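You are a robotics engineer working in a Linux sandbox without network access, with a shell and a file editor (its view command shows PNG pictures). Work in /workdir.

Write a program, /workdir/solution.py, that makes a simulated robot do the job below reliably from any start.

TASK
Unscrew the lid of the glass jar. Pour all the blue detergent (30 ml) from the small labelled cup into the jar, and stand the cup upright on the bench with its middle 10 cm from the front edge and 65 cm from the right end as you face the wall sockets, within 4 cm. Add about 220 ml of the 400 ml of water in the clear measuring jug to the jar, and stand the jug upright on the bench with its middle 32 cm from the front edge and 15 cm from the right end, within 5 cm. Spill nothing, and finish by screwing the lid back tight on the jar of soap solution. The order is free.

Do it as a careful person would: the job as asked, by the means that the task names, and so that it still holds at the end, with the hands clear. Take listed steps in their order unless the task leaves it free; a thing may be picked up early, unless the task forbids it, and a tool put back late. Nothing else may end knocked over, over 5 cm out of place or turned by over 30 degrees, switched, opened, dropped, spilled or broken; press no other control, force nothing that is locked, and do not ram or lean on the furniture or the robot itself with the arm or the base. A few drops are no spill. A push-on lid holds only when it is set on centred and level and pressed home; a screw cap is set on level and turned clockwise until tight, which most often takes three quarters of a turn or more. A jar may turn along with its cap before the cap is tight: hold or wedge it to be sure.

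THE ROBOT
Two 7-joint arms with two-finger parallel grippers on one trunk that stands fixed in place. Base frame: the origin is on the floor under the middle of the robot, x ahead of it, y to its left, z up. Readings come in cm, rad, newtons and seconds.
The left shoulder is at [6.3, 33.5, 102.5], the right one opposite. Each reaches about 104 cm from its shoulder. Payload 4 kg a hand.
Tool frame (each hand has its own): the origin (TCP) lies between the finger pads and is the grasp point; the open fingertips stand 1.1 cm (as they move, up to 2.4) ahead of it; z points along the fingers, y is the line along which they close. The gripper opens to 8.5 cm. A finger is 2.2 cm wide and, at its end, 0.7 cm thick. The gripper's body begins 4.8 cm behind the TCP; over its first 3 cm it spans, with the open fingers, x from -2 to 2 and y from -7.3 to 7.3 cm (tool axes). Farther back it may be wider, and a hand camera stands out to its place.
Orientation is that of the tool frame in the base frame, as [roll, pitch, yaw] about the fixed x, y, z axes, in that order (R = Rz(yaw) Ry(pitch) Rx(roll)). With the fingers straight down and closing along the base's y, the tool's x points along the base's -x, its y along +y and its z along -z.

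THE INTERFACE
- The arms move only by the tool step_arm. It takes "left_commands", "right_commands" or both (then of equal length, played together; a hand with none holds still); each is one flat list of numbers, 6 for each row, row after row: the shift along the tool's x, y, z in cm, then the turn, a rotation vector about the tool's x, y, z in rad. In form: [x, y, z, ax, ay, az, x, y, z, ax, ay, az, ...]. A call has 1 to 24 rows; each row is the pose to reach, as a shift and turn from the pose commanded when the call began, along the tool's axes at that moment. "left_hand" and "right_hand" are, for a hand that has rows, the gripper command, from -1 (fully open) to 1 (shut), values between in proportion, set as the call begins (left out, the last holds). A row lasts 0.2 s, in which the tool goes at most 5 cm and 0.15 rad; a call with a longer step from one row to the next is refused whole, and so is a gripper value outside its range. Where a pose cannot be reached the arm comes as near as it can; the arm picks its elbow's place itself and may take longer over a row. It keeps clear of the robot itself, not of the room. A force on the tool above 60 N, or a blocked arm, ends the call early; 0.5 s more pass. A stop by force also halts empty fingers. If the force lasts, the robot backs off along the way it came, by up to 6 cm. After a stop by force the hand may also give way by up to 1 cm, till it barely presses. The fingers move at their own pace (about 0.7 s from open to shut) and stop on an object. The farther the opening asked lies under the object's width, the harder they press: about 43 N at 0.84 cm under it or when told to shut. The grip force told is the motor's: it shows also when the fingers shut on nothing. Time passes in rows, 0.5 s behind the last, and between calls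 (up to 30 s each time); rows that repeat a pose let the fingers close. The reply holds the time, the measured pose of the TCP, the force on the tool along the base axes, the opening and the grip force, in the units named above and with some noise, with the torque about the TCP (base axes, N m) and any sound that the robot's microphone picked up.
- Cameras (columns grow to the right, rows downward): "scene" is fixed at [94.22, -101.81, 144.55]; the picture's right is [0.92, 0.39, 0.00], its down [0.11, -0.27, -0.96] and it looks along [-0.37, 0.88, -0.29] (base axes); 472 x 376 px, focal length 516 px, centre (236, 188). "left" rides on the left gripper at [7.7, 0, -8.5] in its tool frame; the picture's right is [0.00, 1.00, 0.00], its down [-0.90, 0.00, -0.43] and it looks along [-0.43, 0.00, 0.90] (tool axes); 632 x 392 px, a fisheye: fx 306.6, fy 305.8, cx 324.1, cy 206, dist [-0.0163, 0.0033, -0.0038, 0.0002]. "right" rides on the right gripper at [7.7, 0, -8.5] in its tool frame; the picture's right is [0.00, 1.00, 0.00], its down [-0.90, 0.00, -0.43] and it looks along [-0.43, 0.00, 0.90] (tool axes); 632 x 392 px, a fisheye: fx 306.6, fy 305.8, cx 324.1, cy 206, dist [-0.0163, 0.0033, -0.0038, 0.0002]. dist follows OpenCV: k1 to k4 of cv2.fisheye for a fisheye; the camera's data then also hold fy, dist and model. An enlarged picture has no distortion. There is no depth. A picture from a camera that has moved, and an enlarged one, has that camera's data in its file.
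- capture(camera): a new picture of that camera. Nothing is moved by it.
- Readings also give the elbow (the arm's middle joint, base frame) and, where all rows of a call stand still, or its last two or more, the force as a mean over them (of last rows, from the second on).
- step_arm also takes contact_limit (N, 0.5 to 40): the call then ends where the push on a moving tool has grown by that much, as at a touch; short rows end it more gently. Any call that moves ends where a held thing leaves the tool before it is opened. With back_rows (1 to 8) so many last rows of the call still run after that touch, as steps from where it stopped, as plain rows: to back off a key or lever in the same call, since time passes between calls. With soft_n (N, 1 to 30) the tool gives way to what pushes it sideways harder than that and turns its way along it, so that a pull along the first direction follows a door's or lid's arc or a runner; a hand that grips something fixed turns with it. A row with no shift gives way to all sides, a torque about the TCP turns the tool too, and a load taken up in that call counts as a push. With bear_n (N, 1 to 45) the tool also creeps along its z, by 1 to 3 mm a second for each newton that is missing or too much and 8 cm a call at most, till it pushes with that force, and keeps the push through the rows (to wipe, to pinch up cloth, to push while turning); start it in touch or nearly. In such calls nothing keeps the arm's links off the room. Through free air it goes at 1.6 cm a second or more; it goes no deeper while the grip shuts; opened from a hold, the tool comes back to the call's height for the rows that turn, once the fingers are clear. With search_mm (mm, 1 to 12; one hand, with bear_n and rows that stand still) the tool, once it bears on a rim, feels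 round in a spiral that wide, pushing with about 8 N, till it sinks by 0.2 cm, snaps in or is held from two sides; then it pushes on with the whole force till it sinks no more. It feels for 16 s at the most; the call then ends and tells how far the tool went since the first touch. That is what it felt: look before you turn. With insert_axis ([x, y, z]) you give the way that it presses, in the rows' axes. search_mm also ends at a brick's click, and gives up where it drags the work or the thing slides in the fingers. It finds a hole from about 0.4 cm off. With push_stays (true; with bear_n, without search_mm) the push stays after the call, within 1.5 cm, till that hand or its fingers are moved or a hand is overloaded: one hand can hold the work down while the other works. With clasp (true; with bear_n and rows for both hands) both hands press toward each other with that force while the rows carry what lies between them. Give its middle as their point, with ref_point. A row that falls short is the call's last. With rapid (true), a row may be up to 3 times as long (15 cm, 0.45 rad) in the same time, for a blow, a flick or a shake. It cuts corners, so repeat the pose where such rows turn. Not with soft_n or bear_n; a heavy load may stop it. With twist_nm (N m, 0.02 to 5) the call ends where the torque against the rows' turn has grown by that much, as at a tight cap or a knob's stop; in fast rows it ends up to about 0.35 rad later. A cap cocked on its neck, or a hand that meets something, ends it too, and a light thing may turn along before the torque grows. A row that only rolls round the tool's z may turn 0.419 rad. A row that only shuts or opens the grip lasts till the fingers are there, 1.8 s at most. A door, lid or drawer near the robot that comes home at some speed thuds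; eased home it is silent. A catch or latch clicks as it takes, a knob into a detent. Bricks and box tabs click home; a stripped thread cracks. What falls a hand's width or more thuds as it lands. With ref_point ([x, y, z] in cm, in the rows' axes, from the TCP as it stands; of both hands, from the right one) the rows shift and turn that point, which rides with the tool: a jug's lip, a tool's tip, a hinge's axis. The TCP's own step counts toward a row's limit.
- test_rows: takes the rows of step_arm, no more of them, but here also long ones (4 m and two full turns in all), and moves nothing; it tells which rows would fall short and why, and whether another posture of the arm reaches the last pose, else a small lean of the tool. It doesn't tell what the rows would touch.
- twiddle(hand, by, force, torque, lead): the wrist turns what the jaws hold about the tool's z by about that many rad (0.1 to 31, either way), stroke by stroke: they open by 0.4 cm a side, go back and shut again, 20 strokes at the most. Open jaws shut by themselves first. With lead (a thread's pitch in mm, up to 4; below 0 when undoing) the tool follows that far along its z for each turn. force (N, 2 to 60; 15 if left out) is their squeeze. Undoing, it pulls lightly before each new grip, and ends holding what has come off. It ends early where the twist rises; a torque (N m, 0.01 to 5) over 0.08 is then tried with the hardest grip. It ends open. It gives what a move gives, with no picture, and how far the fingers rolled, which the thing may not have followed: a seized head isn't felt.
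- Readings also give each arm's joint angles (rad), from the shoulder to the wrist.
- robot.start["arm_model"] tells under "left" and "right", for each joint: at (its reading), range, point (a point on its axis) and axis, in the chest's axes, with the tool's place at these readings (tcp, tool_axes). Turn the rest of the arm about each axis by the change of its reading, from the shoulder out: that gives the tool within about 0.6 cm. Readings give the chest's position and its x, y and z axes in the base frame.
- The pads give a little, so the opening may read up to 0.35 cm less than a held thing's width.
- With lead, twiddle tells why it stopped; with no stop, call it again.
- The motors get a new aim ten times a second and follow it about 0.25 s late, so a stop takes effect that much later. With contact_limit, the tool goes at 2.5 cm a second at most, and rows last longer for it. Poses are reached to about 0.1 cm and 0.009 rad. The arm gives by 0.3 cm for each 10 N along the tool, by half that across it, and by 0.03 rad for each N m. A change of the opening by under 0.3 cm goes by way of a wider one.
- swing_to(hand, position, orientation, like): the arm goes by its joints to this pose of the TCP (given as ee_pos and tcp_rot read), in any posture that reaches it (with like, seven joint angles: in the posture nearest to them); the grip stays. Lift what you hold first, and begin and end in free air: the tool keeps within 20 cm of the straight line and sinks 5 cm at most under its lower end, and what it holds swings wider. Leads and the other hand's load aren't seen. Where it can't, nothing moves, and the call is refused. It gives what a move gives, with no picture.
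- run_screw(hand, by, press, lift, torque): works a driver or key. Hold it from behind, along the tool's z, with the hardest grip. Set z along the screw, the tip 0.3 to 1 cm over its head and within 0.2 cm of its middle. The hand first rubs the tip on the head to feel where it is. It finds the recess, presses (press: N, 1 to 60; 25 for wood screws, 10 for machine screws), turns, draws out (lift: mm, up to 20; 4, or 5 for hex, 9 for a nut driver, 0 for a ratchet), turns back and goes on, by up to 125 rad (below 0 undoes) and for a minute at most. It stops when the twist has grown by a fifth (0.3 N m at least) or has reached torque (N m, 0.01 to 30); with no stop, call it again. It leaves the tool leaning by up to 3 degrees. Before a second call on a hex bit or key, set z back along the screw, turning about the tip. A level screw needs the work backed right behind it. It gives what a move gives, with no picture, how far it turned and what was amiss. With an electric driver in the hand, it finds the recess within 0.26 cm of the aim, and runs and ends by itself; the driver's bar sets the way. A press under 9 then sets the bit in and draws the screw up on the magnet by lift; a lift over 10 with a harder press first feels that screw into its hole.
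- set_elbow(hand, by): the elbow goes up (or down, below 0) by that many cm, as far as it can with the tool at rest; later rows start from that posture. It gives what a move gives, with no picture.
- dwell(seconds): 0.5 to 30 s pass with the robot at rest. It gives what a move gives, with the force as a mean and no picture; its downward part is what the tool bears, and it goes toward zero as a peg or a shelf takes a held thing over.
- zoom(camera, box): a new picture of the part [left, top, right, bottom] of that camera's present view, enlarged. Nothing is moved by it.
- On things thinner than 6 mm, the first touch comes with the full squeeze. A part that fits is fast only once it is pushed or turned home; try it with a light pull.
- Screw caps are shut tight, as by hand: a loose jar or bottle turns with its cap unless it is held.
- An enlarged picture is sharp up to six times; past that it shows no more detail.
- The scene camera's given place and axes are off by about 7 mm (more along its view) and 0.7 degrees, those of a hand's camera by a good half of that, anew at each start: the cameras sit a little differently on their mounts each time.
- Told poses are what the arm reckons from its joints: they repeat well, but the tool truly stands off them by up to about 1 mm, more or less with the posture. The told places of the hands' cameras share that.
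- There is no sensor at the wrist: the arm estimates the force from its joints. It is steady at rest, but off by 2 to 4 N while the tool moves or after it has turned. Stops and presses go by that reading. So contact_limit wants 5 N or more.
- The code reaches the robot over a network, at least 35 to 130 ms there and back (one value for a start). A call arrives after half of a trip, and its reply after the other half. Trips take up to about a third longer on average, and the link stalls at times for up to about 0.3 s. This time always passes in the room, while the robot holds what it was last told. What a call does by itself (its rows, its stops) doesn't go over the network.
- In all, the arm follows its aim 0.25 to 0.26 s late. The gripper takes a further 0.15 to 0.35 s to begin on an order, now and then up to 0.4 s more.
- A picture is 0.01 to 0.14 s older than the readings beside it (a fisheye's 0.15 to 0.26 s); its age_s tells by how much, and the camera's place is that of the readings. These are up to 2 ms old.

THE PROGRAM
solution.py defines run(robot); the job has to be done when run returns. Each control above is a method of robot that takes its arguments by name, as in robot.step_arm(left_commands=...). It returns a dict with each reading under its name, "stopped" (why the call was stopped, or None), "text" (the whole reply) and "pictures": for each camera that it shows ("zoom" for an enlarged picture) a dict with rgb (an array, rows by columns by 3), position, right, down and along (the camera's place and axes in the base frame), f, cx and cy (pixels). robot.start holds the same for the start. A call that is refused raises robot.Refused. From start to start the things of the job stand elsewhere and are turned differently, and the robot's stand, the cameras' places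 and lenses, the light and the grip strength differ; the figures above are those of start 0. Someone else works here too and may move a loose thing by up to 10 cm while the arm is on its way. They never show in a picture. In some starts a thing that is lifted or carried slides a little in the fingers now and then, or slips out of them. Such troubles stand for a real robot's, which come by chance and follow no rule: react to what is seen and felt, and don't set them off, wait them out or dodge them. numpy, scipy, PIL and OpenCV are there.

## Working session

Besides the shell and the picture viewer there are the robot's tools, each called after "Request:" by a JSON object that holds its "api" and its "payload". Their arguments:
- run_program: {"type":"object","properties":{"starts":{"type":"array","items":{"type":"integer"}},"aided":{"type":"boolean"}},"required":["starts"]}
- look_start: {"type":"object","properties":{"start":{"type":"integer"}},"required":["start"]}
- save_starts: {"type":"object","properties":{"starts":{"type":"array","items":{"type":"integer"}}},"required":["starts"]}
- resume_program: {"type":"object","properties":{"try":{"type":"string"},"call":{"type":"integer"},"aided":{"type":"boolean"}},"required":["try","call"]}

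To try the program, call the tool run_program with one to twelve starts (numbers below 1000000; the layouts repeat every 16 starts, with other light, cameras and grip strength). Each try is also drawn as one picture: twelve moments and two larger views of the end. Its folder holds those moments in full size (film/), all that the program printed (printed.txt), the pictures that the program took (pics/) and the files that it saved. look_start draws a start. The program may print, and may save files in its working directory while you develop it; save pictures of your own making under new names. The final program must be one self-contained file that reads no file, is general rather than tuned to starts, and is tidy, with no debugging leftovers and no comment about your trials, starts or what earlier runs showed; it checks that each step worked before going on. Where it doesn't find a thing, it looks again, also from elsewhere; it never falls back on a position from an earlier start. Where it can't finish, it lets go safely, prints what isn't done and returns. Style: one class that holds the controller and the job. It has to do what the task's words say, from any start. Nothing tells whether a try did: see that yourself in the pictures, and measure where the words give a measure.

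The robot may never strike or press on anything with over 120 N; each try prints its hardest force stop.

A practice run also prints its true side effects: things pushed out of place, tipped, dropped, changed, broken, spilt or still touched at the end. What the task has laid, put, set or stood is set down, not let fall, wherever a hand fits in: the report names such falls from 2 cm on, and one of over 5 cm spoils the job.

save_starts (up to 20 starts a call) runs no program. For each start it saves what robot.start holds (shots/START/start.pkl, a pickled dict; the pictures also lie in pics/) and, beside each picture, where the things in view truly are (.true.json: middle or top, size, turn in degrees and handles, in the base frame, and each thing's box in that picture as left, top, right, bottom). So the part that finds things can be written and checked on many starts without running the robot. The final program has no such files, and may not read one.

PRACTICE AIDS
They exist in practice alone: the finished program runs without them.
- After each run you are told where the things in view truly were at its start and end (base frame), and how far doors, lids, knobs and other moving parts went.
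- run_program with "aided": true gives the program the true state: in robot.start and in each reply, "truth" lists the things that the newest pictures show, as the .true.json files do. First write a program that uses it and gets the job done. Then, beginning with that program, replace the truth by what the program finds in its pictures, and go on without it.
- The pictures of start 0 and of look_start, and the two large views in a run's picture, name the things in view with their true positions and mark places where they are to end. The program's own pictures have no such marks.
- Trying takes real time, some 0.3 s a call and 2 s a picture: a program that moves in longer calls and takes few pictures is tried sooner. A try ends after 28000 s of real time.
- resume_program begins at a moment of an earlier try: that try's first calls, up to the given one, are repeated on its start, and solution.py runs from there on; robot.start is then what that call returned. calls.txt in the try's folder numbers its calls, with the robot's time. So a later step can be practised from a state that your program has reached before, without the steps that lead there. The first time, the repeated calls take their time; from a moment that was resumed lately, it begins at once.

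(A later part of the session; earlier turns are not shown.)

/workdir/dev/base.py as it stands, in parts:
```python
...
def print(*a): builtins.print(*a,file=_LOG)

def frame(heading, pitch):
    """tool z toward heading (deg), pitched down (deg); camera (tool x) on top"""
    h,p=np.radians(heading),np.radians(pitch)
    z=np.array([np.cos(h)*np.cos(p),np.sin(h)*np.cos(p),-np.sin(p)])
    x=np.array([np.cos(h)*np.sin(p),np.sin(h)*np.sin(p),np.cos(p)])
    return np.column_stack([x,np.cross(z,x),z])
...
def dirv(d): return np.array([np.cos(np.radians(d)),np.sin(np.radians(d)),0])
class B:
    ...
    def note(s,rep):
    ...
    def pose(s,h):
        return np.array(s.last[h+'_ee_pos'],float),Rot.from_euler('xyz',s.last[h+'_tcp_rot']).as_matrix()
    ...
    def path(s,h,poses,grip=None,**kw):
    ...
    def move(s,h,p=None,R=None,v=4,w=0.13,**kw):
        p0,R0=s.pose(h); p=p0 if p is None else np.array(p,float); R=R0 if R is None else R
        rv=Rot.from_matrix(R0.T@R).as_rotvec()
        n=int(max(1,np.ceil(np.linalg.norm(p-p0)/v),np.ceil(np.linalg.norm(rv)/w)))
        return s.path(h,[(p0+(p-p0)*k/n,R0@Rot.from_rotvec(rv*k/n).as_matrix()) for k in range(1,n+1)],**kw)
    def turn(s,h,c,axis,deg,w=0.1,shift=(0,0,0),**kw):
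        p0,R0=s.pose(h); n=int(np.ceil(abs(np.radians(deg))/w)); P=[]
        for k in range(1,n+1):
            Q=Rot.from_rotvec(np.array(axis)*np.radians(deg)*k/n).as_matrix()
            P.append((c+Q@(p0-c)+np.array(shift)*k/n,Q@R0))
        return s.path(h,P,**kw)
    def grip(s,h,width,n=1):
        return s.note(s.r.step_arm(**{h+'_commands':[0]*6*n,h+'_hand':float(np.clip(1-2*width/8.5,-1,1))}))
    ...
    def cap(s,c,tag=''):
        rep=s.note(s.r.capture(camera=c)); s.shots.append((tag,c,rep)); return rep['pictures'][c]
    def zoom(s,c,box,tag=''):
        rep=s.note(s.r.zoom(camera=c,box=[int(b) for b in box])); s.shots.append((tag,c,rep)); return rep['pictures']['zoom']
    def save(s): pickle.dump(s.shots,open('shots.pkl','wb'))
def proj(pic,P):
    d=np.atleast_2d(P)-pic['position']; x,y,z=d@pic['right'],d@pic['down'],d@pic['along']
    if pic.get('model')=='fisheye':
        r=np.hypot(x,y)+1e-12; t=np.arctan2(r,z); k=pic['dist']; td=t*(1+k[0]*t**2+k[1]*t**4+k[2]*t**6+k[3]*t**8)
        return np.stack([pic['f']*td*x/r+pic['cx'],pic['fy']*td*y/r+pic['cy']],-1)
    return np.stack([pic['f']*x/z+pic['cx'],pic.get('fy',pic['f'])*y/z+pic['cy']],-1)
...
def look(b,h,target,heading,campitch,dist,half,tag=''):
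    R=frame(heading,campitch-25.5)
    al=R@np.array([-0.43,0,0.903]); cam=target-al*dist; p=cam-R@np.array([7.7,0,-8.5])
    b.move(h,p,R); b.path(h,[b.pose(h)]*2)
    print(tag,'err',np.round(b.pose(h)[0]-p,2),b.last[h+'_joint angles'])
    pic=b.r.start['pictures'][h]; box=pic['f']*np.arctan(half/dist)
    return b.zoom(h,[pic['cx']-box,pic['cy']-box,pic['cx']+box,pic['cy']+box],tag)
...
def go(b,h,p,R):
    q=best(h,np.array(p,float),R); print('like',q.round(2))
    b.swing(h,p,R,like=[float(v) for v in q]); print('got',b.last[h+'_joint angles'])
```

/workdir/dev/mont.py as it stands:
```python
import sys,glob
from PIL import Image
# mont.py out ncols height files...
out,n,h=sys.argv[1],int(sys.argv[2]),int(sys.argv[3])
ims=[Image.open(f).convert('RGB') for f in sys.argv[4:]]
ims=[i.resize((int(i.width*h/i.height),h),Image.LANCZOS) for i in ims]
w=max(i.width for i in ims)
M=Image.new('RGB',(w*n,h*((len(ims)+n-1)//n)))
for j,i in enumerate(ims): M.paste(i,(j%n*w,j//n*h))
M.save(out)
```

```bash
cd /workdir; D=$(ls -d runs/* | tail -1); cat $D/log.txt | cut -c1-200; python3 dev/mont.py dev/m.png 3 450 $D/pics/*zoom.png; tail -1 $D/calls.txt
```

```text
[-0.32593534  0.21711726 -1.22250953  1.2709536   0.20859488  1.79032057
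  2.29927434] [-0.79756641  0.26984896 -1.76412948  1.30387716  0.27854701  1.87974718
  2.25397147]
pinch t 18.2 right [53.58, -25.22, 103.19] [-3.14, -0.003, 0.331] F [-3.6, 0.3, 1.0] T [0.0, -0.09, -0.77] w 2.18 41.7
     [0.646, 0.496, 0.803, 1.379, -0.358, 1.41, 0.483] [([60.6, -22.9, 97.2], -161.0, 0)]
turned t 21.7 right [56.81, -29.56, 103.17] [-3.136, -0.005, 0.96] F [-2.3, -0.4, 0.3] T [-0.02, 0.11, -0.6] w 6.07 0.1
     [0.429, 0.538, 0.648, 1.264, -0.323, 1.443, 1.152] [([61.2, -23.7, 97.2], -126.0, 0)]
like [ 1.31  0.48  0.37  2.22 -0.96 -0.97  0.28]
got [1.311, 0.464, 0.382, 2.239, -0.932, -0.965, 0.262]
hold t 39.7 left [58.9, -1.14, 94.84] [3.128, -1.4, -0.162] F [-2.3, -0.1, 1.6] T [0.01, -0.07, 0.7] w 7.88 41.5
     [1.141, 0.846, 0.342, 2.14, -0.735, -1.094, -0.072] [([58.8, -1.1, 94.2], -169.0, 0)]
   !! heard: pop 47.5 pop
off t 51.8 right [58.73, -1.14, 103.9] [-3.14, 0.002, 0.522] F [-2.1, 0.6, 1.6] T [-0.15, 0.08, -0.48] w 7.92 41.1
     [0.749, 0.841, 0.684, 0.675, -0.497, 1.731, 0.185] [([58.7, -1.2, 102.7], -89.0, 0)]
STOP stopped in row 9 (right hand): the arm was blocked (hand on something outside); the commanded pose is now the measured one
park t 61.5 right [67.62, -9.67, 94.87] [3.117, -0.093, 0.869] F [-5.0, 0.0, 4.3] T [0.17, -0.59, -0.5] w 7.92 41.3
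     [0.569, 0.895, 0.604, 0.862, -0.504, 1.405, 0.752] [([67.7, -9.6, 93.7], -69.0, 5)]
parked t 65.0 right [67.26, -9.89, 109.49] [3.119, -0.079, 0.869] F [-4.5, 0.6, 1.7] T [-0.16, -0.22, -0.45] w 8.51 0.1
     [0.368, 0.998, 0.538, 0.059, -0.543, 2.011, 0.525] [([67.3, -10.0, 91.3], -74.0, 0)]
like [-1.29  0.73 -0.82  2.    1.94 -1.09 -0.69]
got [-1.253, 0.737, -0.761, 1.963, 1.941, -1.127, -0.686]
precup t 81.7 left [53.17, 20.74, 94.25] [-3.126, -1.403, -0.972] F [-2.3, -0.9, 0.8] T [0.26, -0.24, 1.14] w 8.51 0.0
     [-0.539, 0.845, -0.175, 2.271, 1.381, -1.269, -0.005] []
cup t 85.4 left [56.02, 16.82, 94.41] [3.119, -1.389, -0.934] F [-1.9, -0.4, 2.9] T [0.39, -0.08, 1.04] w 4.66 41.5
     [-0.421, 0.834, -0.211, 2.222, 1.255, -1.211, -0.047] [([56.1, 16.8, 93.5], 93.0, 0)]
lift t 87.0 left [55.93, 16.88, 104.26] [3.135, -1.397, -0.956] F [-1.5, -0.7, 0.8] T [0.26, -0.16, 1.03] w 4.66 41.3
     [-0.463, 0.559, -0.258, 2.199, 1.34, -1.148, -0.358] [([56.0, 16.9, 103.3], 93.0, 1)]
over t 90.0 left [59.42, 2.14, 104.8] [3.129, -1.401, -0.164] F [-2.6, -0.1, 1.1] T [-0.13, -0.12, 0.66] w 4.66 42.3
     [0.895, 0.536, 0.096, 2.18, -0.735, -1.038, 0.246] [([59.5, 2.1, 103.9], 138.0, 1)]
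50 t 92.4 left [59.61, 3.34, 104.55] [-1.714, -0.687, -1.524] F [-2.6, -0.1, 0.8] T [-0.34, 0.07, 0.23] w 4.66 41.5
     [1.115, 0.623, 0.314, 2.14, -0.911, -1.063, 1.075] [([59.8, 4.0, 104.0], 148.0, 50)]
tilt t 94.2 left [59.56, 3.29, 104.15] [-1.669, -0.518, -1.551] F [-1.4, 0.2, 0.1] T [-0.3, 0.12, 0.11] w 4.66 41.5
     [1.154, 0.663, 0.353, 2.136, -0.929, -1.086, 1.211] [([59.8, 4.0, 103.7], 152.0, 60)]
tilt t 96.0 left [59.52, 3.03, 103.75] [-1.639, -0.346, -1.566] F [-3.2, 0.0, 0.6] T [-0.26, 0.08, -0.03] w 4.66 41.3
     [1.192, 0.7, 0.391, 2.126, -0.949, -1.096, 1.354] [([59.7, 3.9, 103.5], 157.0, 70)]
tilt t 97.9 left [59.44, 2.72, 103.71] [-1.615, -0.183, -1.572] F [-3.8, -0.6, 8.0] T [-0.57, 0.43, -0.13] w 4.66 41.1
     [1.227, 0.73, 0.428, 2.117, -0.967, -1.103, 1.496] [([59.6, 3.6, 103.6], 163.0, 80)]
tilt t 99.7 left [59.24, 2.1, 104.03] [-1.593, -0.026, -1.573] F [-5.5, -1.3, 22.0] T [-0.65, 1.08, -0.31] w 4.66 40.3
     [1.267, 0.75, 0.464, 2.101, -0.995, -1.098, 1.649] [([59.5, 3.0, 104.0], 168.0, 89)]
tilt t 101.5 left [59.09, 1.41, 104.31] [-1.566, 0.153, -1.576] F [-8.7, -1.3, 21.8] T [-0.55, 1.39, -0.34] w 4.66 41.3
     [1.309, 0.78, 0.506, 2.089, -1.007, -1.101, 1.806] [([59.3, 2.3, 104.5], 175.0, 99)]
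tilt t 103.3 left [58.96, 0.79, 104.39] [-1.532, 0.337, -1.565] F [-9.6, -1.4, 22.6] T [-0.33, 1.45, -0.18] w 4.66 40.9
     [1.333, 0.812, 0.529, 2.077, -1.019, -1.119, 1.972] [([59.2, 1.6, 104.7], -178.0, 110)]
tilt t 105.1 left [58.85, 0.31, 104.23] [-1.499, 0.517, -1.547] F [-7.5, -0.9, 18.5] T [-0.14, 1.22, -0.23] w 4.66 41.6
     [1.365, 0.852, 0.569, 2.068, -1.026, -1.122, 2.115] [([59.0, 1.0, 104.7], -172.0, 120)]
set t 124.6 left [55.06, 26.87, 94.4] [3.117, -1.395, -0.939] F [-1.4, -0.4, 2.7] T [0.15, -0.23, 1.06] w 4.66 41.2
     [-0.49, 0.834, 0.07, 2.124, 1.525, -1.436, -0.194] [([55.1, 26.8, 93.5], 93.0, 0)]
watch t 129.4 left [51.58, 17.97, 105.57] [3.098, -1.368, -0.627] F [-2.2, 0.3, 1.1] T [0.14, -0.24, 0.95] w 8.51 0.1
     [-0.522, 0.379, -0.431, 2.527, 0.843, -1.072, -0.103] []
59 129.4 s step_arm
```

View /workdir/dev/m.png

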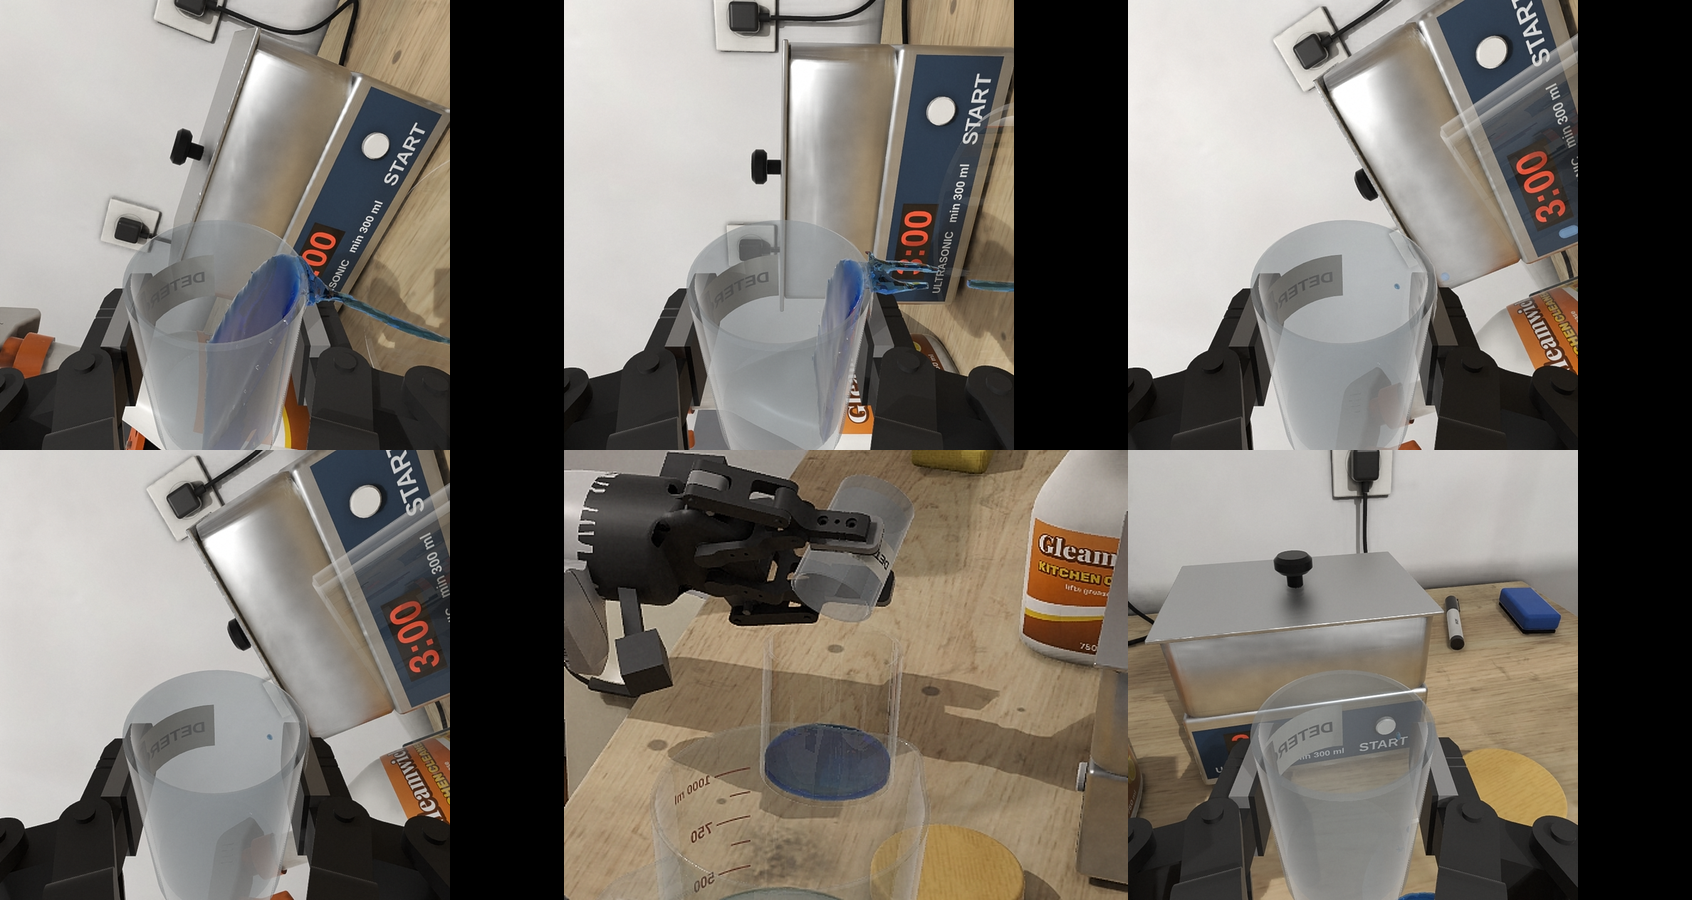

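```bash
cd /workdir; cat > dev/e6.py <<'E'
def run(robot):
    b=B(robot); UP=np.array([0,0,1.]); J='measuring jug'
    def tr(h,tag,*n):
        l=b.last; p,R=b.pose(h)
        print(tag,l['clock'],p,'pitch',round(np.degrees(np.arctan2(-R[2,2],R[2,0])),1),l[h+'_contact_force'],l[h+'_grip_width'],np.round(l[h+'_joint angles'],2),[(b.T[k]['centre'],b.T[k]['yaw'],b.T[k]['tilt']) for k in n])
    sc=b.cap('scene'); robot.start['pictures']['left']=b.cap('left')
    jar=np.array([58.6,-1.1,90]); yaw=b.T[J]['yaw']; jug=np.array(b.T[J]['centre'])-1.4*dirv(yaw); jug[2]=90
    b.move('left',b.pose('left')[0]+5*UP)
    look(b,'left',jar+8*UP,-45,35,22,10)
    R=frame(yaw+180,5); g=jug+9.4*dirv(yaw)+8.5*UP
    b.move('right',g+5*dirv(yaw),R,grip=-0.2); tr('right','pre')
    b.move('right',g,R,v=1); b.grip('right',0); b.cap('right'); tr('right','grip',J)
    b.move('right',g+3*UP,R,v=0.5); b.cap('right'); tr('right','lift',J)
    b.note(robot.dwell(seconds=10)); tr('right','wait',J)
    hd=yaw+180; s=dirv(hd); ax=dirv(hd+90)
    lip=jug+7*s+(14.5+3)*UP
    l1=jar-3.5*s+20*UP
    b.move('right',b.pose('right')[0]+l1-lip,R,v=1.5); tr('right','near',J)
    l2=jar-1.8*s+11*UP
    b.turn('right',l1,ax,42,shift=l2-l1,w=0.04); tr('right','tilt',J)
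    for k in range(9):
        b.turn('right',l2,ax,2.5,w=0.006); b.note(robot.dwell(seconds=1.5)); tr('right','tilt',J)
        b.zoom('left',[204,86,444,326],'pour')
        if k in(4,8): b.cap('right')
    b.note(robot.dwell(seconds=5));b.zoom('left',[204,86,444,326],'pour')
    b.turn('right',l2,ax,-20,w=0.05); b.turn('right',l2,ax,-44.5,w=0.05,shift=l1-l2); tr('right','back',J)
    b.zoom('left',[204,86,444,326],'pour')
    b.save()
E
cat dev/base.py dev/e6.py > solution.py
```

```text
(no output)
```

Request:
{"api": "resume_program", "payload": {"try": "008_start12", "call": 59, "aided": true}}

```text
start 12: the program ran to its end; ended at 211 s after 49 calls; force stops 0; side effects: spilled 377 ml or g; jug is still touched; something was spilt; picture: runs/009_start12/film.png
truly, at the start (base frame, cm): coin jar middle [58.8, -1.1, 94.2], turned -169.0 degrees; detergent cup middle [56.0, 16.8, 93.5], turned 93.0 degrees; measuring jug middle [60.6, -22.9, 97.2], turned -161.0 degrees; spray bottle trigger middle [68.3, 19.5, 112.5], turned to -0.0 degrees (shut 0.0, open 20.0); lid middle [58.8, -1.1, 98.7], turned -169.0 degrees; spray bottle middle [72.0, 19.5, 103.5], turned 0.0 degrees
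truly, at the end (base frame, cm): coin jar middle [58.6, -1.1, 94.2], turned 177.0 degrees; detergent cup middle [55.1, 26.8, 93.5], turned 93.0 degrees; side bench top top [77.1, 37.0, 90.0], turned -90.0 degrees; measuring jug middle [51.2, -11.6, 100.3], turned -124.0 degrees; spray bottle trigger middle [68.3, 19.5, 112.5], turned to -0.0 degrees (shut 0.0, open 20.0); lid middle [67.3, -10.0, 91.3], turned -74.0 degrees; bath start key middle [73.2, -2.5, 94.6], slid to -0.0 (shut 0.0, open 0.3); spray bottle middle [72.0, 19.5, 103.5], turned 0.0 degrees; bath lid middle [79.8, 3.1, 105.0], turned -90.0 degrees; ultrasonic bath middle [80.0, 3.0, 96.8], turned -90.0 degrees; test stand speed knob middle [71.2, 31.5, 93.9], turned to 0.0 degrees (shut 0.0, open 270.0); test stand run key middle [71.7, 38.1, 94.3], slid to -0.0 (shut 0.0, open 0.3); test flywheel middle [80.0, 39.0, 100.0], turned to -0.0 degrees (shut 0.0, open 360.0); motor test stand middle [80.0, 39.0, 94.2], turned -90.0 degrees
truly, parts that move: spray bottle trigger turns from 0 (shut) to 20 (open) degrees: -0 at the start, -0 to -0 on the way, -0 at the end; test stand speed knob turns from 0 (shut) to 270 (open) degrees: 0 at the start, 0 to 0 on the way, 0 at the end; test stand run key slides from 0 (shut) to 3 (open) mm: -0 at the start, -0 to -0 on the way, -0 at the end; bath start key slides from 0 (shut) to 3 (open) mm: -0 at the start, -0 to -0 on the way, -0 at the end; right side bench drawer slides from 0 (shut) to 415 (open) mm: 0 at the start, 0 to 0 on the way, 0 at the end; test flywheel turns from 0 (shut) to 360 (open) degrees: -0 at the start, -0 to -0 on the way, -0 at the end; kitchen scale tare button slides from 0 (shut) to 2 (open) mm: -0 at the start, -0 to -0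 on the way, -0 at the end
```

```bash
cd /workdir; D=$(ls -d runs/* | tail -1); cat $D/log.txt | cut -c1-200; python3 dev/mont.py dev/m.png 3 420 $(ls $D/pics/*zoom.png | tail -8 | sed -n '1p;3,4p;6,8p') $(ls $D/pics/*right.png | tail -3); tail -1 $D/calls.txt
```

```text
 err [ 0.04 -0.12  0.03] [-0.152, 0.627, -0.483, 2.524, 0.48, -1.23, 0.229]
pre 135.8 [ 53.57 -34.28  98.47] pitch 4.9 [0.2, 0.2, -1.6] 5.11 [-1.2   0.98 -0.7   2.01  1.94 -1.   -0.43] []
grip 139.2 [ 56.52 -30.25  98.53] pitch 5.1 [1.0, -0.9, -1.9] 2.15 [-1.1   0.99 -0.74  2.    1.83 -0.92 -0.39] [([61.1, -23.7, 97.2], -125.0, 0)]
lift 141.2 [ 56.51 -30.28 101.47] pitch 5.2 [2.2, -0.4, -9.1] 2.15 [-1.11  0.92 -0.77  2.01  1.82 -0.94 -0.45] [([61.0, -23.9, 99.2], -125.0, 7)]
wait 151.8 [ 56.51 -30.27 101.46] pitch 4.9 [1.4, -1.0, -7.0] 2.15 [-1.11  0.92 -0.77  2.01  1.82 -0.94 -0.44] [([60.8, -24.1, 98.4], -125.0, 13)]
near 154.6 [ 47.17 -17.51 103.94] pitch 5.2 [3.5, -1.6, -6.8] 2.15 [-1.03  0.8  -0.9   2.46  1.28 -0.88  0.07] [([51.2, -11.5, 100.3], -124.0, 17)]
tilt 159.1 [ 48.17 -15.99 107.51] pitch 46.9 [-1.0, -1.3, -6.0] 2.15 [-0.92  0.13 -0.99  1.97  2.41 -0.74 -1.75] [([49.8, -13.6, 100.0], -124.0, 59)]
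tilt 163.4 [ 48.46 -15.69 108.31] pitch 49.4 [-0.6, -1.8, -5.5] 2.15 [-0.85  0.13 -0.96  1.91  2.52 -0.78 -1.89] [([49.8, -13.6, 100.7], -123.0, 62)]
tilt 167.8 [ 48.6  -15.45 109.02] pitch 51.8 [-0.3, -0.4, -3.2] 2.15 [-0.8   0.13 -0.94  1.85  2.61 -0.82 -2.  ] [([49.8, -13.6, 101.3], -124.0, 64)]
tilt 172.2 [ 48.86 -15.13 109.65] pitch 54.4 [0.0, -0.9, -4.0] 2.15 [-0.73  0.14 -0.92  1.79  2.71 -0.86 -2.13] [([49.9, -13.5, 101.8], -123.0, 67)]
tilt 176.6 [ 49.06 -14.79 110.31] pitch 57.2 [-1.9, 0.2, -3.3] 2.15 [-0.65  0.16 -0.9   1.73  2.81 -0.91 -2.24] [([49.9, -13.5, 102.4], -123.0, 70)]
tilt 181.0 [ 49.25 -14.45 110.97] pitch 59.4 [-2.1, -0.4, -2.5] 2.15 [-0.59  0.17 -0.88  1.67  2.89 -0.96 -2.33] [([49.9, -13.4, 103.0], -123.0, 72)]
tilt 185.5 [ 49.58 -14.1  111.59] pitch 61.8 [-1.4, 1.0, -1.6] 2.15 [-0.5   0.19 -0.84  1.61  2.96 -1.02 -2.42] [([50.0, -13.4, 103.6], -123.0, 74)]
tilt 189.9 [ 49.83 -13.68 112.19] pitch 64.4 [-2.1, 0.0, -1.1] 2.15 [-0.37  0.2  -0.73  1.54  3.   -1.09 -2.47] [([50.0, -13.2, 104.1], -122.0, 77)]
tilt 194.3 [ 50.13 -13.26 112.78] pitch 67.2 [-3.4, -0.5, -1.5] 2.15 [-0.18  0.21 -0.55  1.47  3.02 -1.17 -2.5 ] [([50.1, -13.2, 104.7], -122.0, 80)]
tilt 198.7 [ 50.38 -12.84 113.35] pitch 69.6 [-3.4, -0.8, -1.6] 2.15 [-0.01  0.22 -0.39  1.4   3.02 -1.24 -2.51] [([50.2, -13.0, 105.3], -121.0, 82)]
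back 210.5 [ 47.15 -17.51 103.95] pitch 5.2 [0.1, -1.2, -3.4] 2.15 [-0.6   0.59 -0.26  2.47  1.36 -1.32 -0.07] [([51.2, -11.6, 100.3], -124.0, 18)]
108 210.6 s zoom
```

View /workdir/dev/m.png

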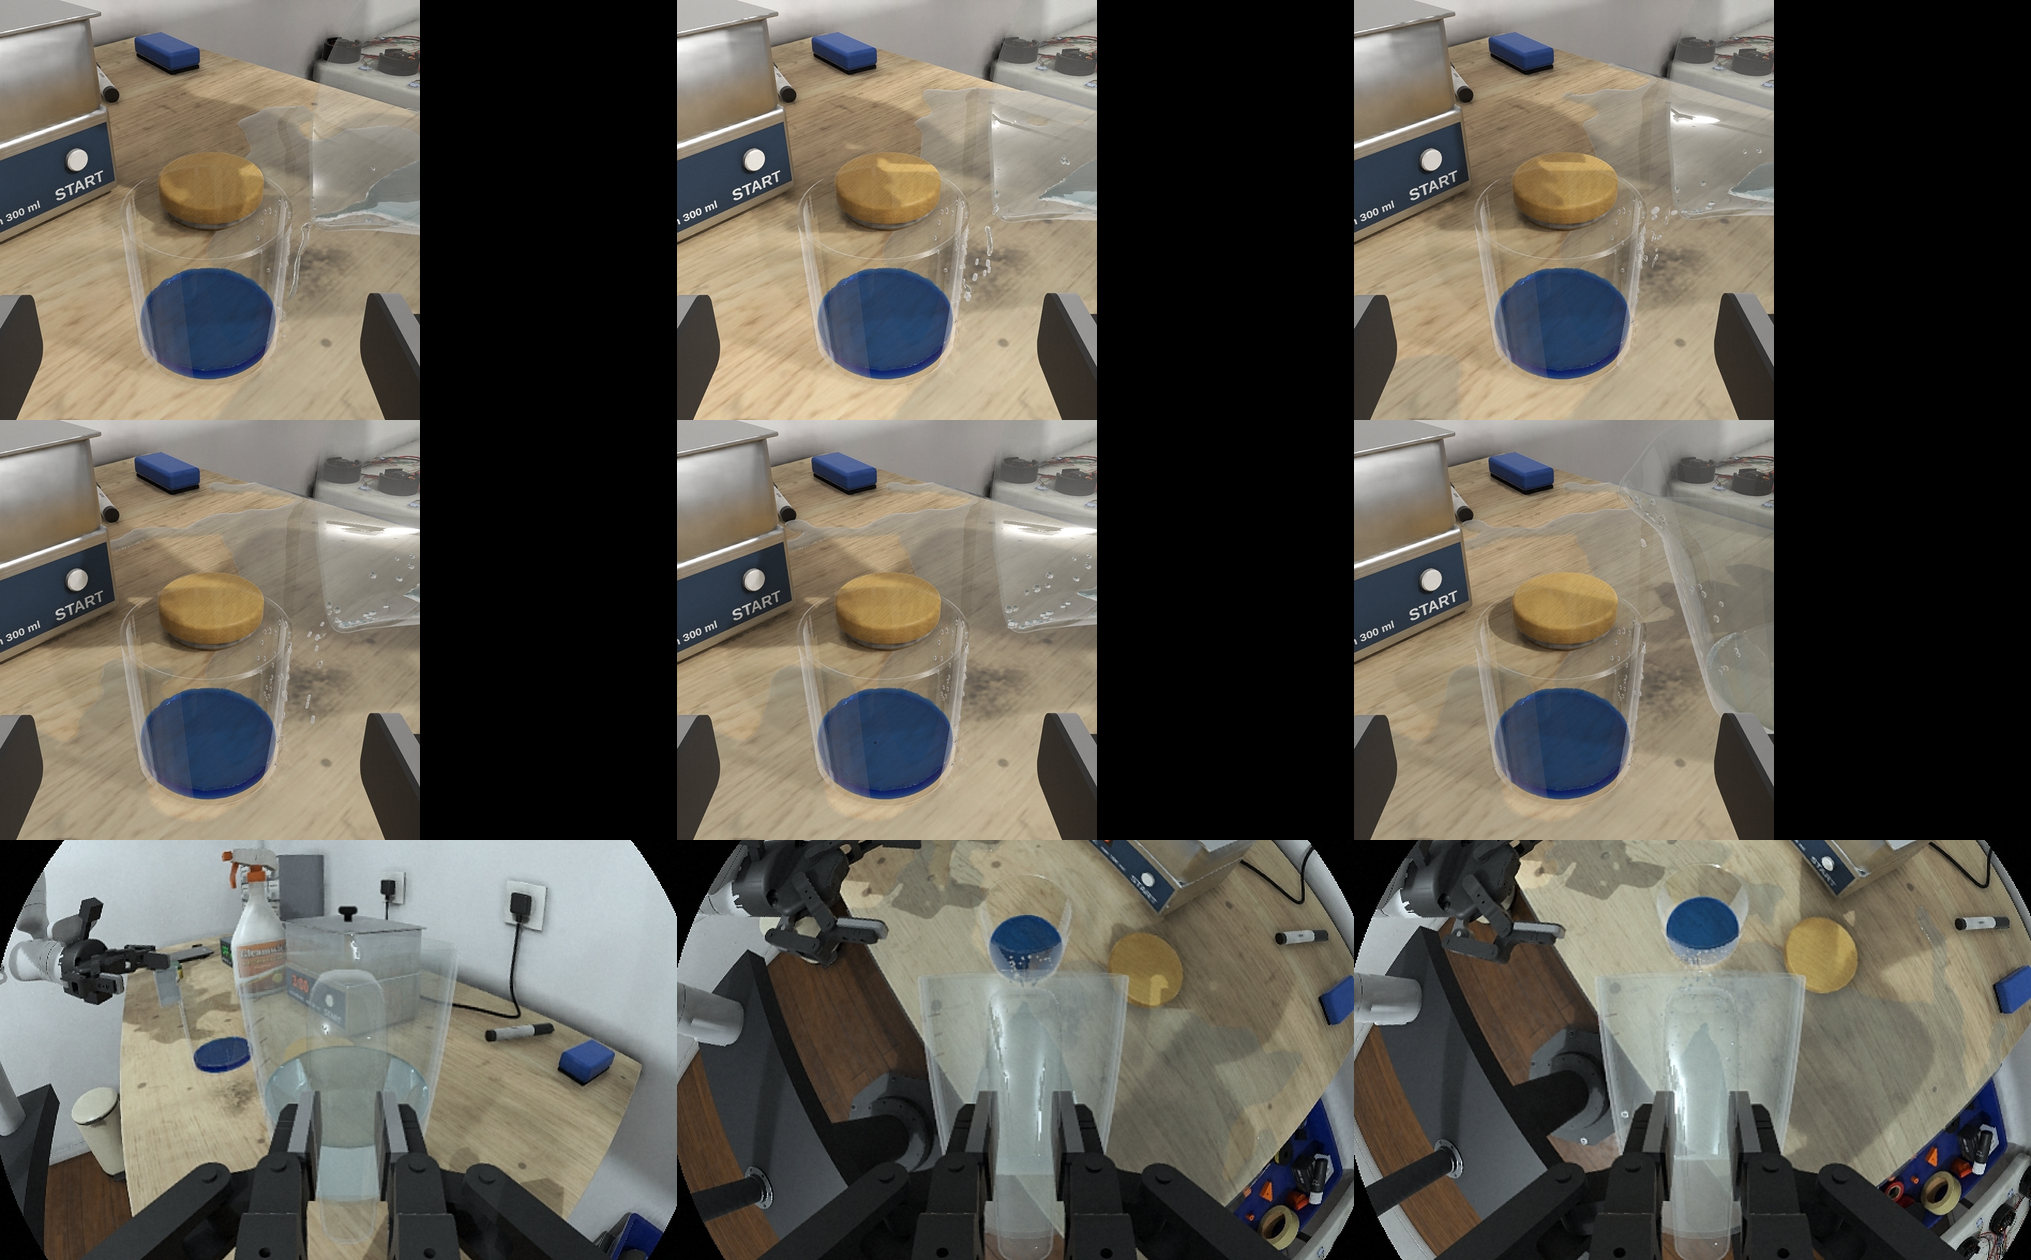

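```bash
cd /workdir; cat > dev/e7.py <<'E'
def run(robot):
    b=B(robot); UP=np.array([0,0,1.]); J='measuring jug'
    sc=b.cap('scene')
    b.move('left',b.pose('left')[0]+10*UP)
    for (r,z,al,w) in [(8.5,12.7,5,0),(8.5,12.7,5,1.65),(8.2,12.7,5,1.65),(8.2,12.9,25,0),(8.2,12.9,25,1.65),(7.9,12.9,25,1.65),(8.0,12.0,25,1.65),(7.9,12.8,45,1.65),(7.8,11.5,5,1.65),(7.7,9,5,1.65)]:
        yaw=b.T[J]['yaw']; jug=np.array(b.T[J]['centre'])-1.4*dirv(yaw); jug[2]=90
        R=frame(yaw+180,al); g=jug+r*dirv(yaw)+z*UP
        b.move('right',g-5*R[:,2],R,grip=0.0)
        b.move('right',g,R,v=1); b.grip('right',w); b.note(robot.dwell(seconds=0.5))
        j2=np.array(b.T[J]['centre'])-1.4*dirv(yaw)
        o=[(r,z,al,w),'pushed',round(float((jug-j2)@dirv(yaw)),2),b.last['right_gripper_force'],b.last['right_grip_width']]
        b.move('right',g+4*UP,R,v=0.5); o.append((b.T[J]['tilt'],b.T[J]['centre'][2]))
        b.note(robot.dwell(seconds=10)); o.append((b.T[J]['tilt'],b.T[J]['centre'][2]))
        b.path('right',[(g+k*UP,R) for k in (5.5,7,8.5,7,5.5,4)]); o.append((b.T[J]['tilt'],b.T[J]['centre'][2]))
        b.note(robot.dwell(seconds=10)); o.append((b.T[J]['tilt'],b.T[J]['centre'][2]))
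        print(*o)
        b.move('right',g,R,v=0.5); b.grip('right',4.25); b.move('right',g-5*R[:,2],R,v=1.5)
E
cat dev/base.py dev/e7.py > solution.py
```

```text
(no output)
```

Request:
{"api": "resume_program", "payload": {"try": "008_start12", "call": 59, "aided": true}}

```text
start 12: the program ran to its end; ended at 496 s after 112 calls; force stops 1, the hardest at 68 N; side effects: none; picture: runs/010_start12/film.png
truly, at the start (base frame, cm): coin jar middle [58.8, -1.1, 94.2], turned -169.0 degrees; detergent cup middle [56.0, 16.8, 93.5], turned 93.0 degrees; measuring jug middle [60.6, -22.9, 97.2], turned -161.0 degrees; spray bottle trigger middle [68.3, 19.5, 112.5], turned to -0.0 degrees (shut 0.0, open 20.0); lid middle [58.8, -1.1, 98.7], turned -169.0 degrees; spray bottle middle [72.0, 19.5, 103.5], turned 0.0 degrees
truly, at the end (base frame, cm): coin jar middle [58.6, -1.1, 94.2], turned 177.0 degrees; detergent cup middle [55.1, 26.8, 93.5], turned 93.0 degrees; measuring jug middle [57.0, -29.5, 97.2], turned -129.0 degrees; spray bottle trigger middle [68.3, 19.5, 112.5], turned to -0.0 degrees (shut 0.0, open 20.0); spray bottle middle [72.0, 19.5, 103.5], turned 0.0 degrees; test stand speed knob middle [71.2, 31.5, 93.9], turned to 0.0 degrees (shut 0.0, open 270.0); bath lid middle [79.8, 3.1, 105.0], turned -90.0 degrees; lid middle [67.3, -10.0, 91.3], turned -74.0 degrees; bath start key middle [73.2, -2.5, 94.6], slid to -0.0 (shut 0.0, open 0.3); ultrasonic bath middle [80.0, 3.0, 96.8], turned -90.0 degrees; test flywheel middle [80.0, 39.0, 100.0], turned to -0.0 degrees (shut 0.0, open 360.0); sponge middle [57.1, 50.0, 91.6]; motor test stand middle [80.0, 39.0, 94.2], turned -90.0 degrees
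truly, parts that move: spray bottle trigger turns from 0 (shut) to 20 (open) degrees: -0 at the start, -0 to -0 on the way, -0 at the end; test stand speed knob turns from 0 (shut) to 270 (open) degrees: 0 at the start, 0 to 0 on the way, 0 at the end; bath start key slides from 0 (shut) to 3 (open) mm: -0 at the start, -0 to -0 on the way, -0 at the end; test flywheel turns from 0 (shut) to 360 (open) degrees: -0 at the start, -0 to -0 on the way, -0 at the end
```

```bash
cd /workdir; D=$(ls -d runs/* | tail -1); cat $D/log.txt | cut -c1-200
```

```text
(8.5, 12.7, 5, 0) pushed 0.0 42.3 2.18 (13, 100.4) (13, 100.3) (13, 100.3) (13, 100.3)
(8.5, 12.7, 5, 1.65) pushed 0.0 32.9 2.18 (22, 99.8) (22, 99.7) (21, 99.9) (21, 99.9)
(8.2, 12.7, 5, 1.65) pushed 0.0 33.1 2.18 (12, 100.4) (12, 100.4) (12, 100.5) (12, 100.5)
(8.2, 12.9, 25, 0) pushed 0.08 42.0 2.18 (1, 101.2) (1, 101.2) (0, 101.2) (0, 101.2)
(8.2, 12.9, 25, 1.65) pushed 0.06 24.9 2.18 (24, 99.8) (24, 99.8) (24, 99.7) (24, 99.8)
(7.9, 12.9, 25, 1.65) pushed 0.34 32.6 2.18 (28, 99.6) (28, 99.6) (28, 99.7) (29, 99.7)
STOP stopped in row 9 (right hand): the force on the tool passed its limit at 68 N (the readings are from after the stop); the commanded pose is now the measured one
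(8.0, 12.0, 25, 1.65) pushed 0.07 25.5 2.11 (1, 101.0) (1, 101.0) (1, 101.1) (1, 101.1)
(7.9, 12.8, 45, 1.65) pushed 0.08 24.9 2.15 (1, 101.2) (1, 101.2) (1, 101.1) (1, 101.2)
(7.8, 11.5, 5, 1.65) pushed 0.22 25.2 2.11 (9, 100.2) (9, 100.1) (9, 100.2) (9, 100.2)
(7.7, 9, 5, 1.65) pushed 0.14 24.4 2.11 (11, 99.6) (11, 99.6) (11, 99.7) (11, 99.7)
```

```bash
cd /workdir; cat > dev/e7.py <<'E'
def run(robot):
    b=B(robot); UP=np.array([0,0,1.]); J='measuring jug'
    sc=b.cap('scene')
    b.move('left',b.pose('left')[0]+10*UP)
    b.move('right',b.pose('right')[0]+8*UP)
    def rel():
        p,R=b.pose('right'); return (b.T[J]['tilt'],b.T[J]['yaw'],(R.T@(np.array(b.T[J]['centre'])-p)).round(2))
    for i,(r,z,d,w) in enumerate([(7.3,13.1,0.4,0),(7.3,13.1,0.4,0.6),(7.6,13.4,0.4,0),(7.1,12.8,0,0)]):
        yaw=b.T[J]['yaw']; jug=np.array(b.T[J]['centre'])-1.4*dirv(yaw); jug[2]=90
        R=np.column_stack([dirv(yaw),-UP,dirv(yaw+90)]); g=jug+r*dirv(yaw)+z*UP-d*R[:,2]
        if i==0: go(b,'right',g-7*R[:,2]+10*UP,R)
        b.move('right',g-7*R[:,2],R,grip=0.25)
        b.move('right',g,R,v=1); b.grip('right',w); b.note(robot.dwell(seconds=0.5))
        print((r,z,d,w),b.last['right_gripper_force'],b.last['right_grip_width'],b.last['right_contact_force'],b.last['right_ft_torque'],b.last['right_joint angles'],'\n  grip',rel())
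        b.move('right',g+5*UP,R,v=0.7); print('  lift',rel())
        if i==0:
            u,v=proj(sc,g)[0]; b.zoom('scene',[u-60,v-50,u+80,v+90]); b.cap('right')
        b.turn('right',jug+10*UP,R[:,2],-44,w=0.06); print('  tilt',rel(),b.last['right_joint angles'])
        b.note(robot.dwell(seconds=4)); print('  wait',rel())
        b.turn('right',jug+10*UP,R[:,2],44,w=0.06); print('  back',rel())
        b.move('right',g,R,v=0.7); b.grip('right',3.2); b.move('right',g-7*R[:,2],R,v=1.5)
E
cat dev/base.py dev/e7.py > solution.py
```

```text
(no output)
```

Request:
{"api": "resume_program", "payload": {"try": "008_start12", "call": 59, "aided": true}}

```text
start 12: the program crashed; ended at 152 s after 10 calls; force stops 0; side effects: jug is still touched; picture: runs/011_start12/film.png
truly, at the start (base frame, cm): coin jar middle [58.8, -1.1, 94.2], turned -169.0 degrees; detergent cup middle [56.0, 16.8, 93.5], turned 93.0 degrees; measuring jug middle [60.6, -22.9, 97.2], turned -161.0 degrees; spray bottle trigger middle [68.3, 19.5, 112.5], turned to -0.0 degrees (shut 0.0, open 20.0); lid middle [58.8, -1.1, 98.7], turned -169.0 degrees; spray bottle middle [72.0, 19.5, 103.5], turned 0.0 degrees
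truly, at the end (base frame, cm): coin jar middle [58.6, -1.1, 94.2], turned 177.0 degrees; detergent cup middle [55.1, 26.8, 93.5], turned 93.0 degrees; measuring jug middle [60.8, -24.0, 101.4], turned -125.0 degrees; spray bottle trigger middle [68.3, 19.5, 112.5], turned to -0.0 degrees (shut 0.0, open 20.0); spray bottle middle [72.0, 19.5, 103.5], turned 0.0 degrees; lid middle [67.3, -10.0, 91.3], turned -74.0 degrees; test stand speed knob middle [71.2, 31.5, 93.9], turned to 0.0 degrees (shut 0.0, open 270.0); bath start key middle [73.2, -2.5, 94.6], slid to -0.0 (shut 0.0, open 0.3); bath lid middle [79.8, 3.1, 105.0], turned -90.0 degrees; ultrasonic bath middle [80.0, 3.0, 96.8], turned -90.0 degrees; test flywheel middle [80.0, 39.0, 100.0], turned to -0.0 degrees (shut 0.0, open 360.0); sponge middle [57.1, 50.0, 91.6]; motor test stand middle [80.0, 39.0, 94.2], turned -90.0 degrees; board eraser middle [96.0, -30.0, 91.4], turned -10.0 degrees; marker pen middle [96.0, -19.0, 90.9], turned -20.0 degrees
truly, parts that move: spray bottle trigger turns from 0 (shut) to 20 (open) degrees: -0 at the start, -0 to -0 on the way, -0 at the end; test stand speed knob turns from 0 (shut) to 270 (open) degrees: 0 at the start, 0 to 0 on the way, 0 at the end; bath start key slides from 0 (shut) to 3 (open) mm: -0 at the start, -0 to -0 on the way, -0 at the end; test flywheel turns from 0 (shut) to 360 (open) degrees: -0 at the start, -0 to -0 on the way, -0 at the end
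Traceback (most recent call last):
  File "solution.py", line 124, in run
    u,v=proj(sc,g)[0]; b.zoom('scene',[u-60,v-50,u+80,v+90]); b.cap('right')
                       ~~~~~~^^^^^^^^^^^^^^^^^^^^^^^^^^^^^^^
  File "solution.py", line 64, in zoom
    rep=s.note(s.r.zoom(camera=c,box=[int(b) for b in box])); s.shots.append((tag,c,rep)); return rep['pictures']['zoom']
               ~~~~~~~~^^^^^^^^^^^^^^^^^^^^^^^^^^^^^^^^^^^^
Refused: 399 is not a number from 0 to 376
```

```bash
cd /workdir; D=$(ls -d runs/* | tail -1); cat $D/log.txt | cut -c1-200; python3 dev/mont.py dev/m.png 2 420 $(ls $D/pics/*zoom.png | tail -1) $(ls $D/pics/*right.png | tail -1)
```

```text
like [ 1.6   0.63  0.95  2.19 -1.65 -1.04 -1.04]
got [1.588, 0.59, 0.942, 2.213, -1.62, -1.063, -1.056]
(7.3, 13.1, 0.4, 0) 41.8 1.26 [2.3, -1.5, 1.8] [0.13, -0.39, -0.46] [1.302, 0.906, 0.859, 2.232, -1.389, -0.913, -1.525] 
  grip (0, -125.0, array([-5.88,  6.15,  0.39]))
  lift (6, -124.0, array([-5.47,  6.51,  0.36]))
ls: cannot access 'runs/011_start12/pics/*zoom.png': No such file or directory
ls: cannot access 'runs/011_start12/pics/*right.png': No such file or directory
Traceback (most recent call last):
  File "/workdir/dev/mont.py", line 7, in <module>
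    w=max(i.width for i in ims)
ValueError: max() iterable argument is empty
```

View /workdir/dev/m.png

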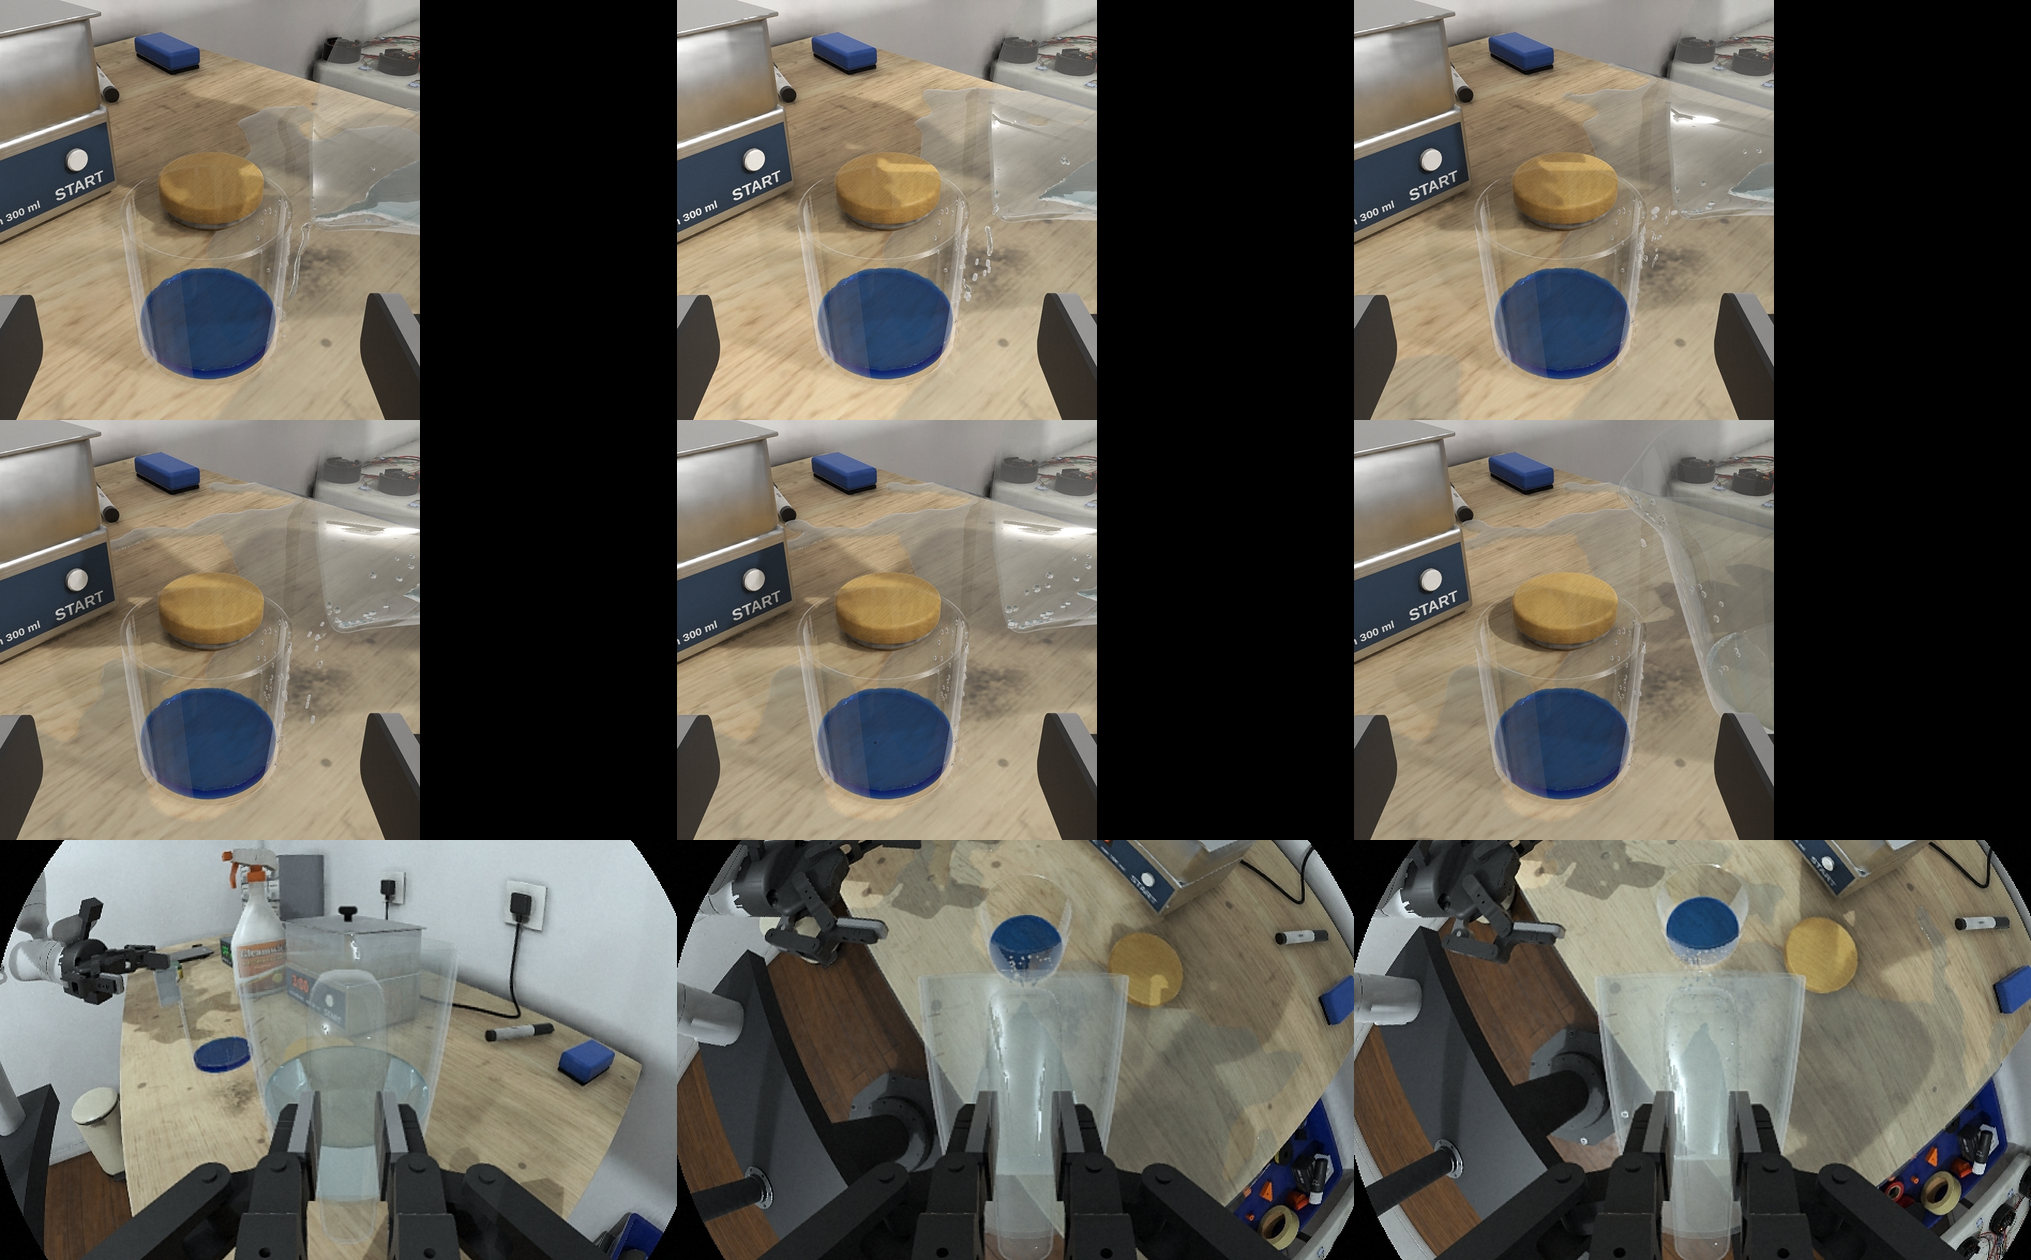

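```bash
cd /workdir; sed -i "s/box=\[int(b) for b in box\]/box=[int(np.clip(b,0,m)) for b,m in zip(box,[472,376]*2 if c=='scene' else [632,392]*2)]/" dev/base.py; sed -i "s/return (b.T\[J\]\['tilt'\],/return (b.last['right_grip_width'],round(float(np.degrees(np.arcsin(R[2,0]))),1),b.T[J]['tilt'],/; s/(7.3,13.1,0.4,0.6)/(7.3,13.1,0.4,0.7)/" dev/e7.py; cat dev/base.py dev/e7.py > solution.py
```

```text
(no output)
```

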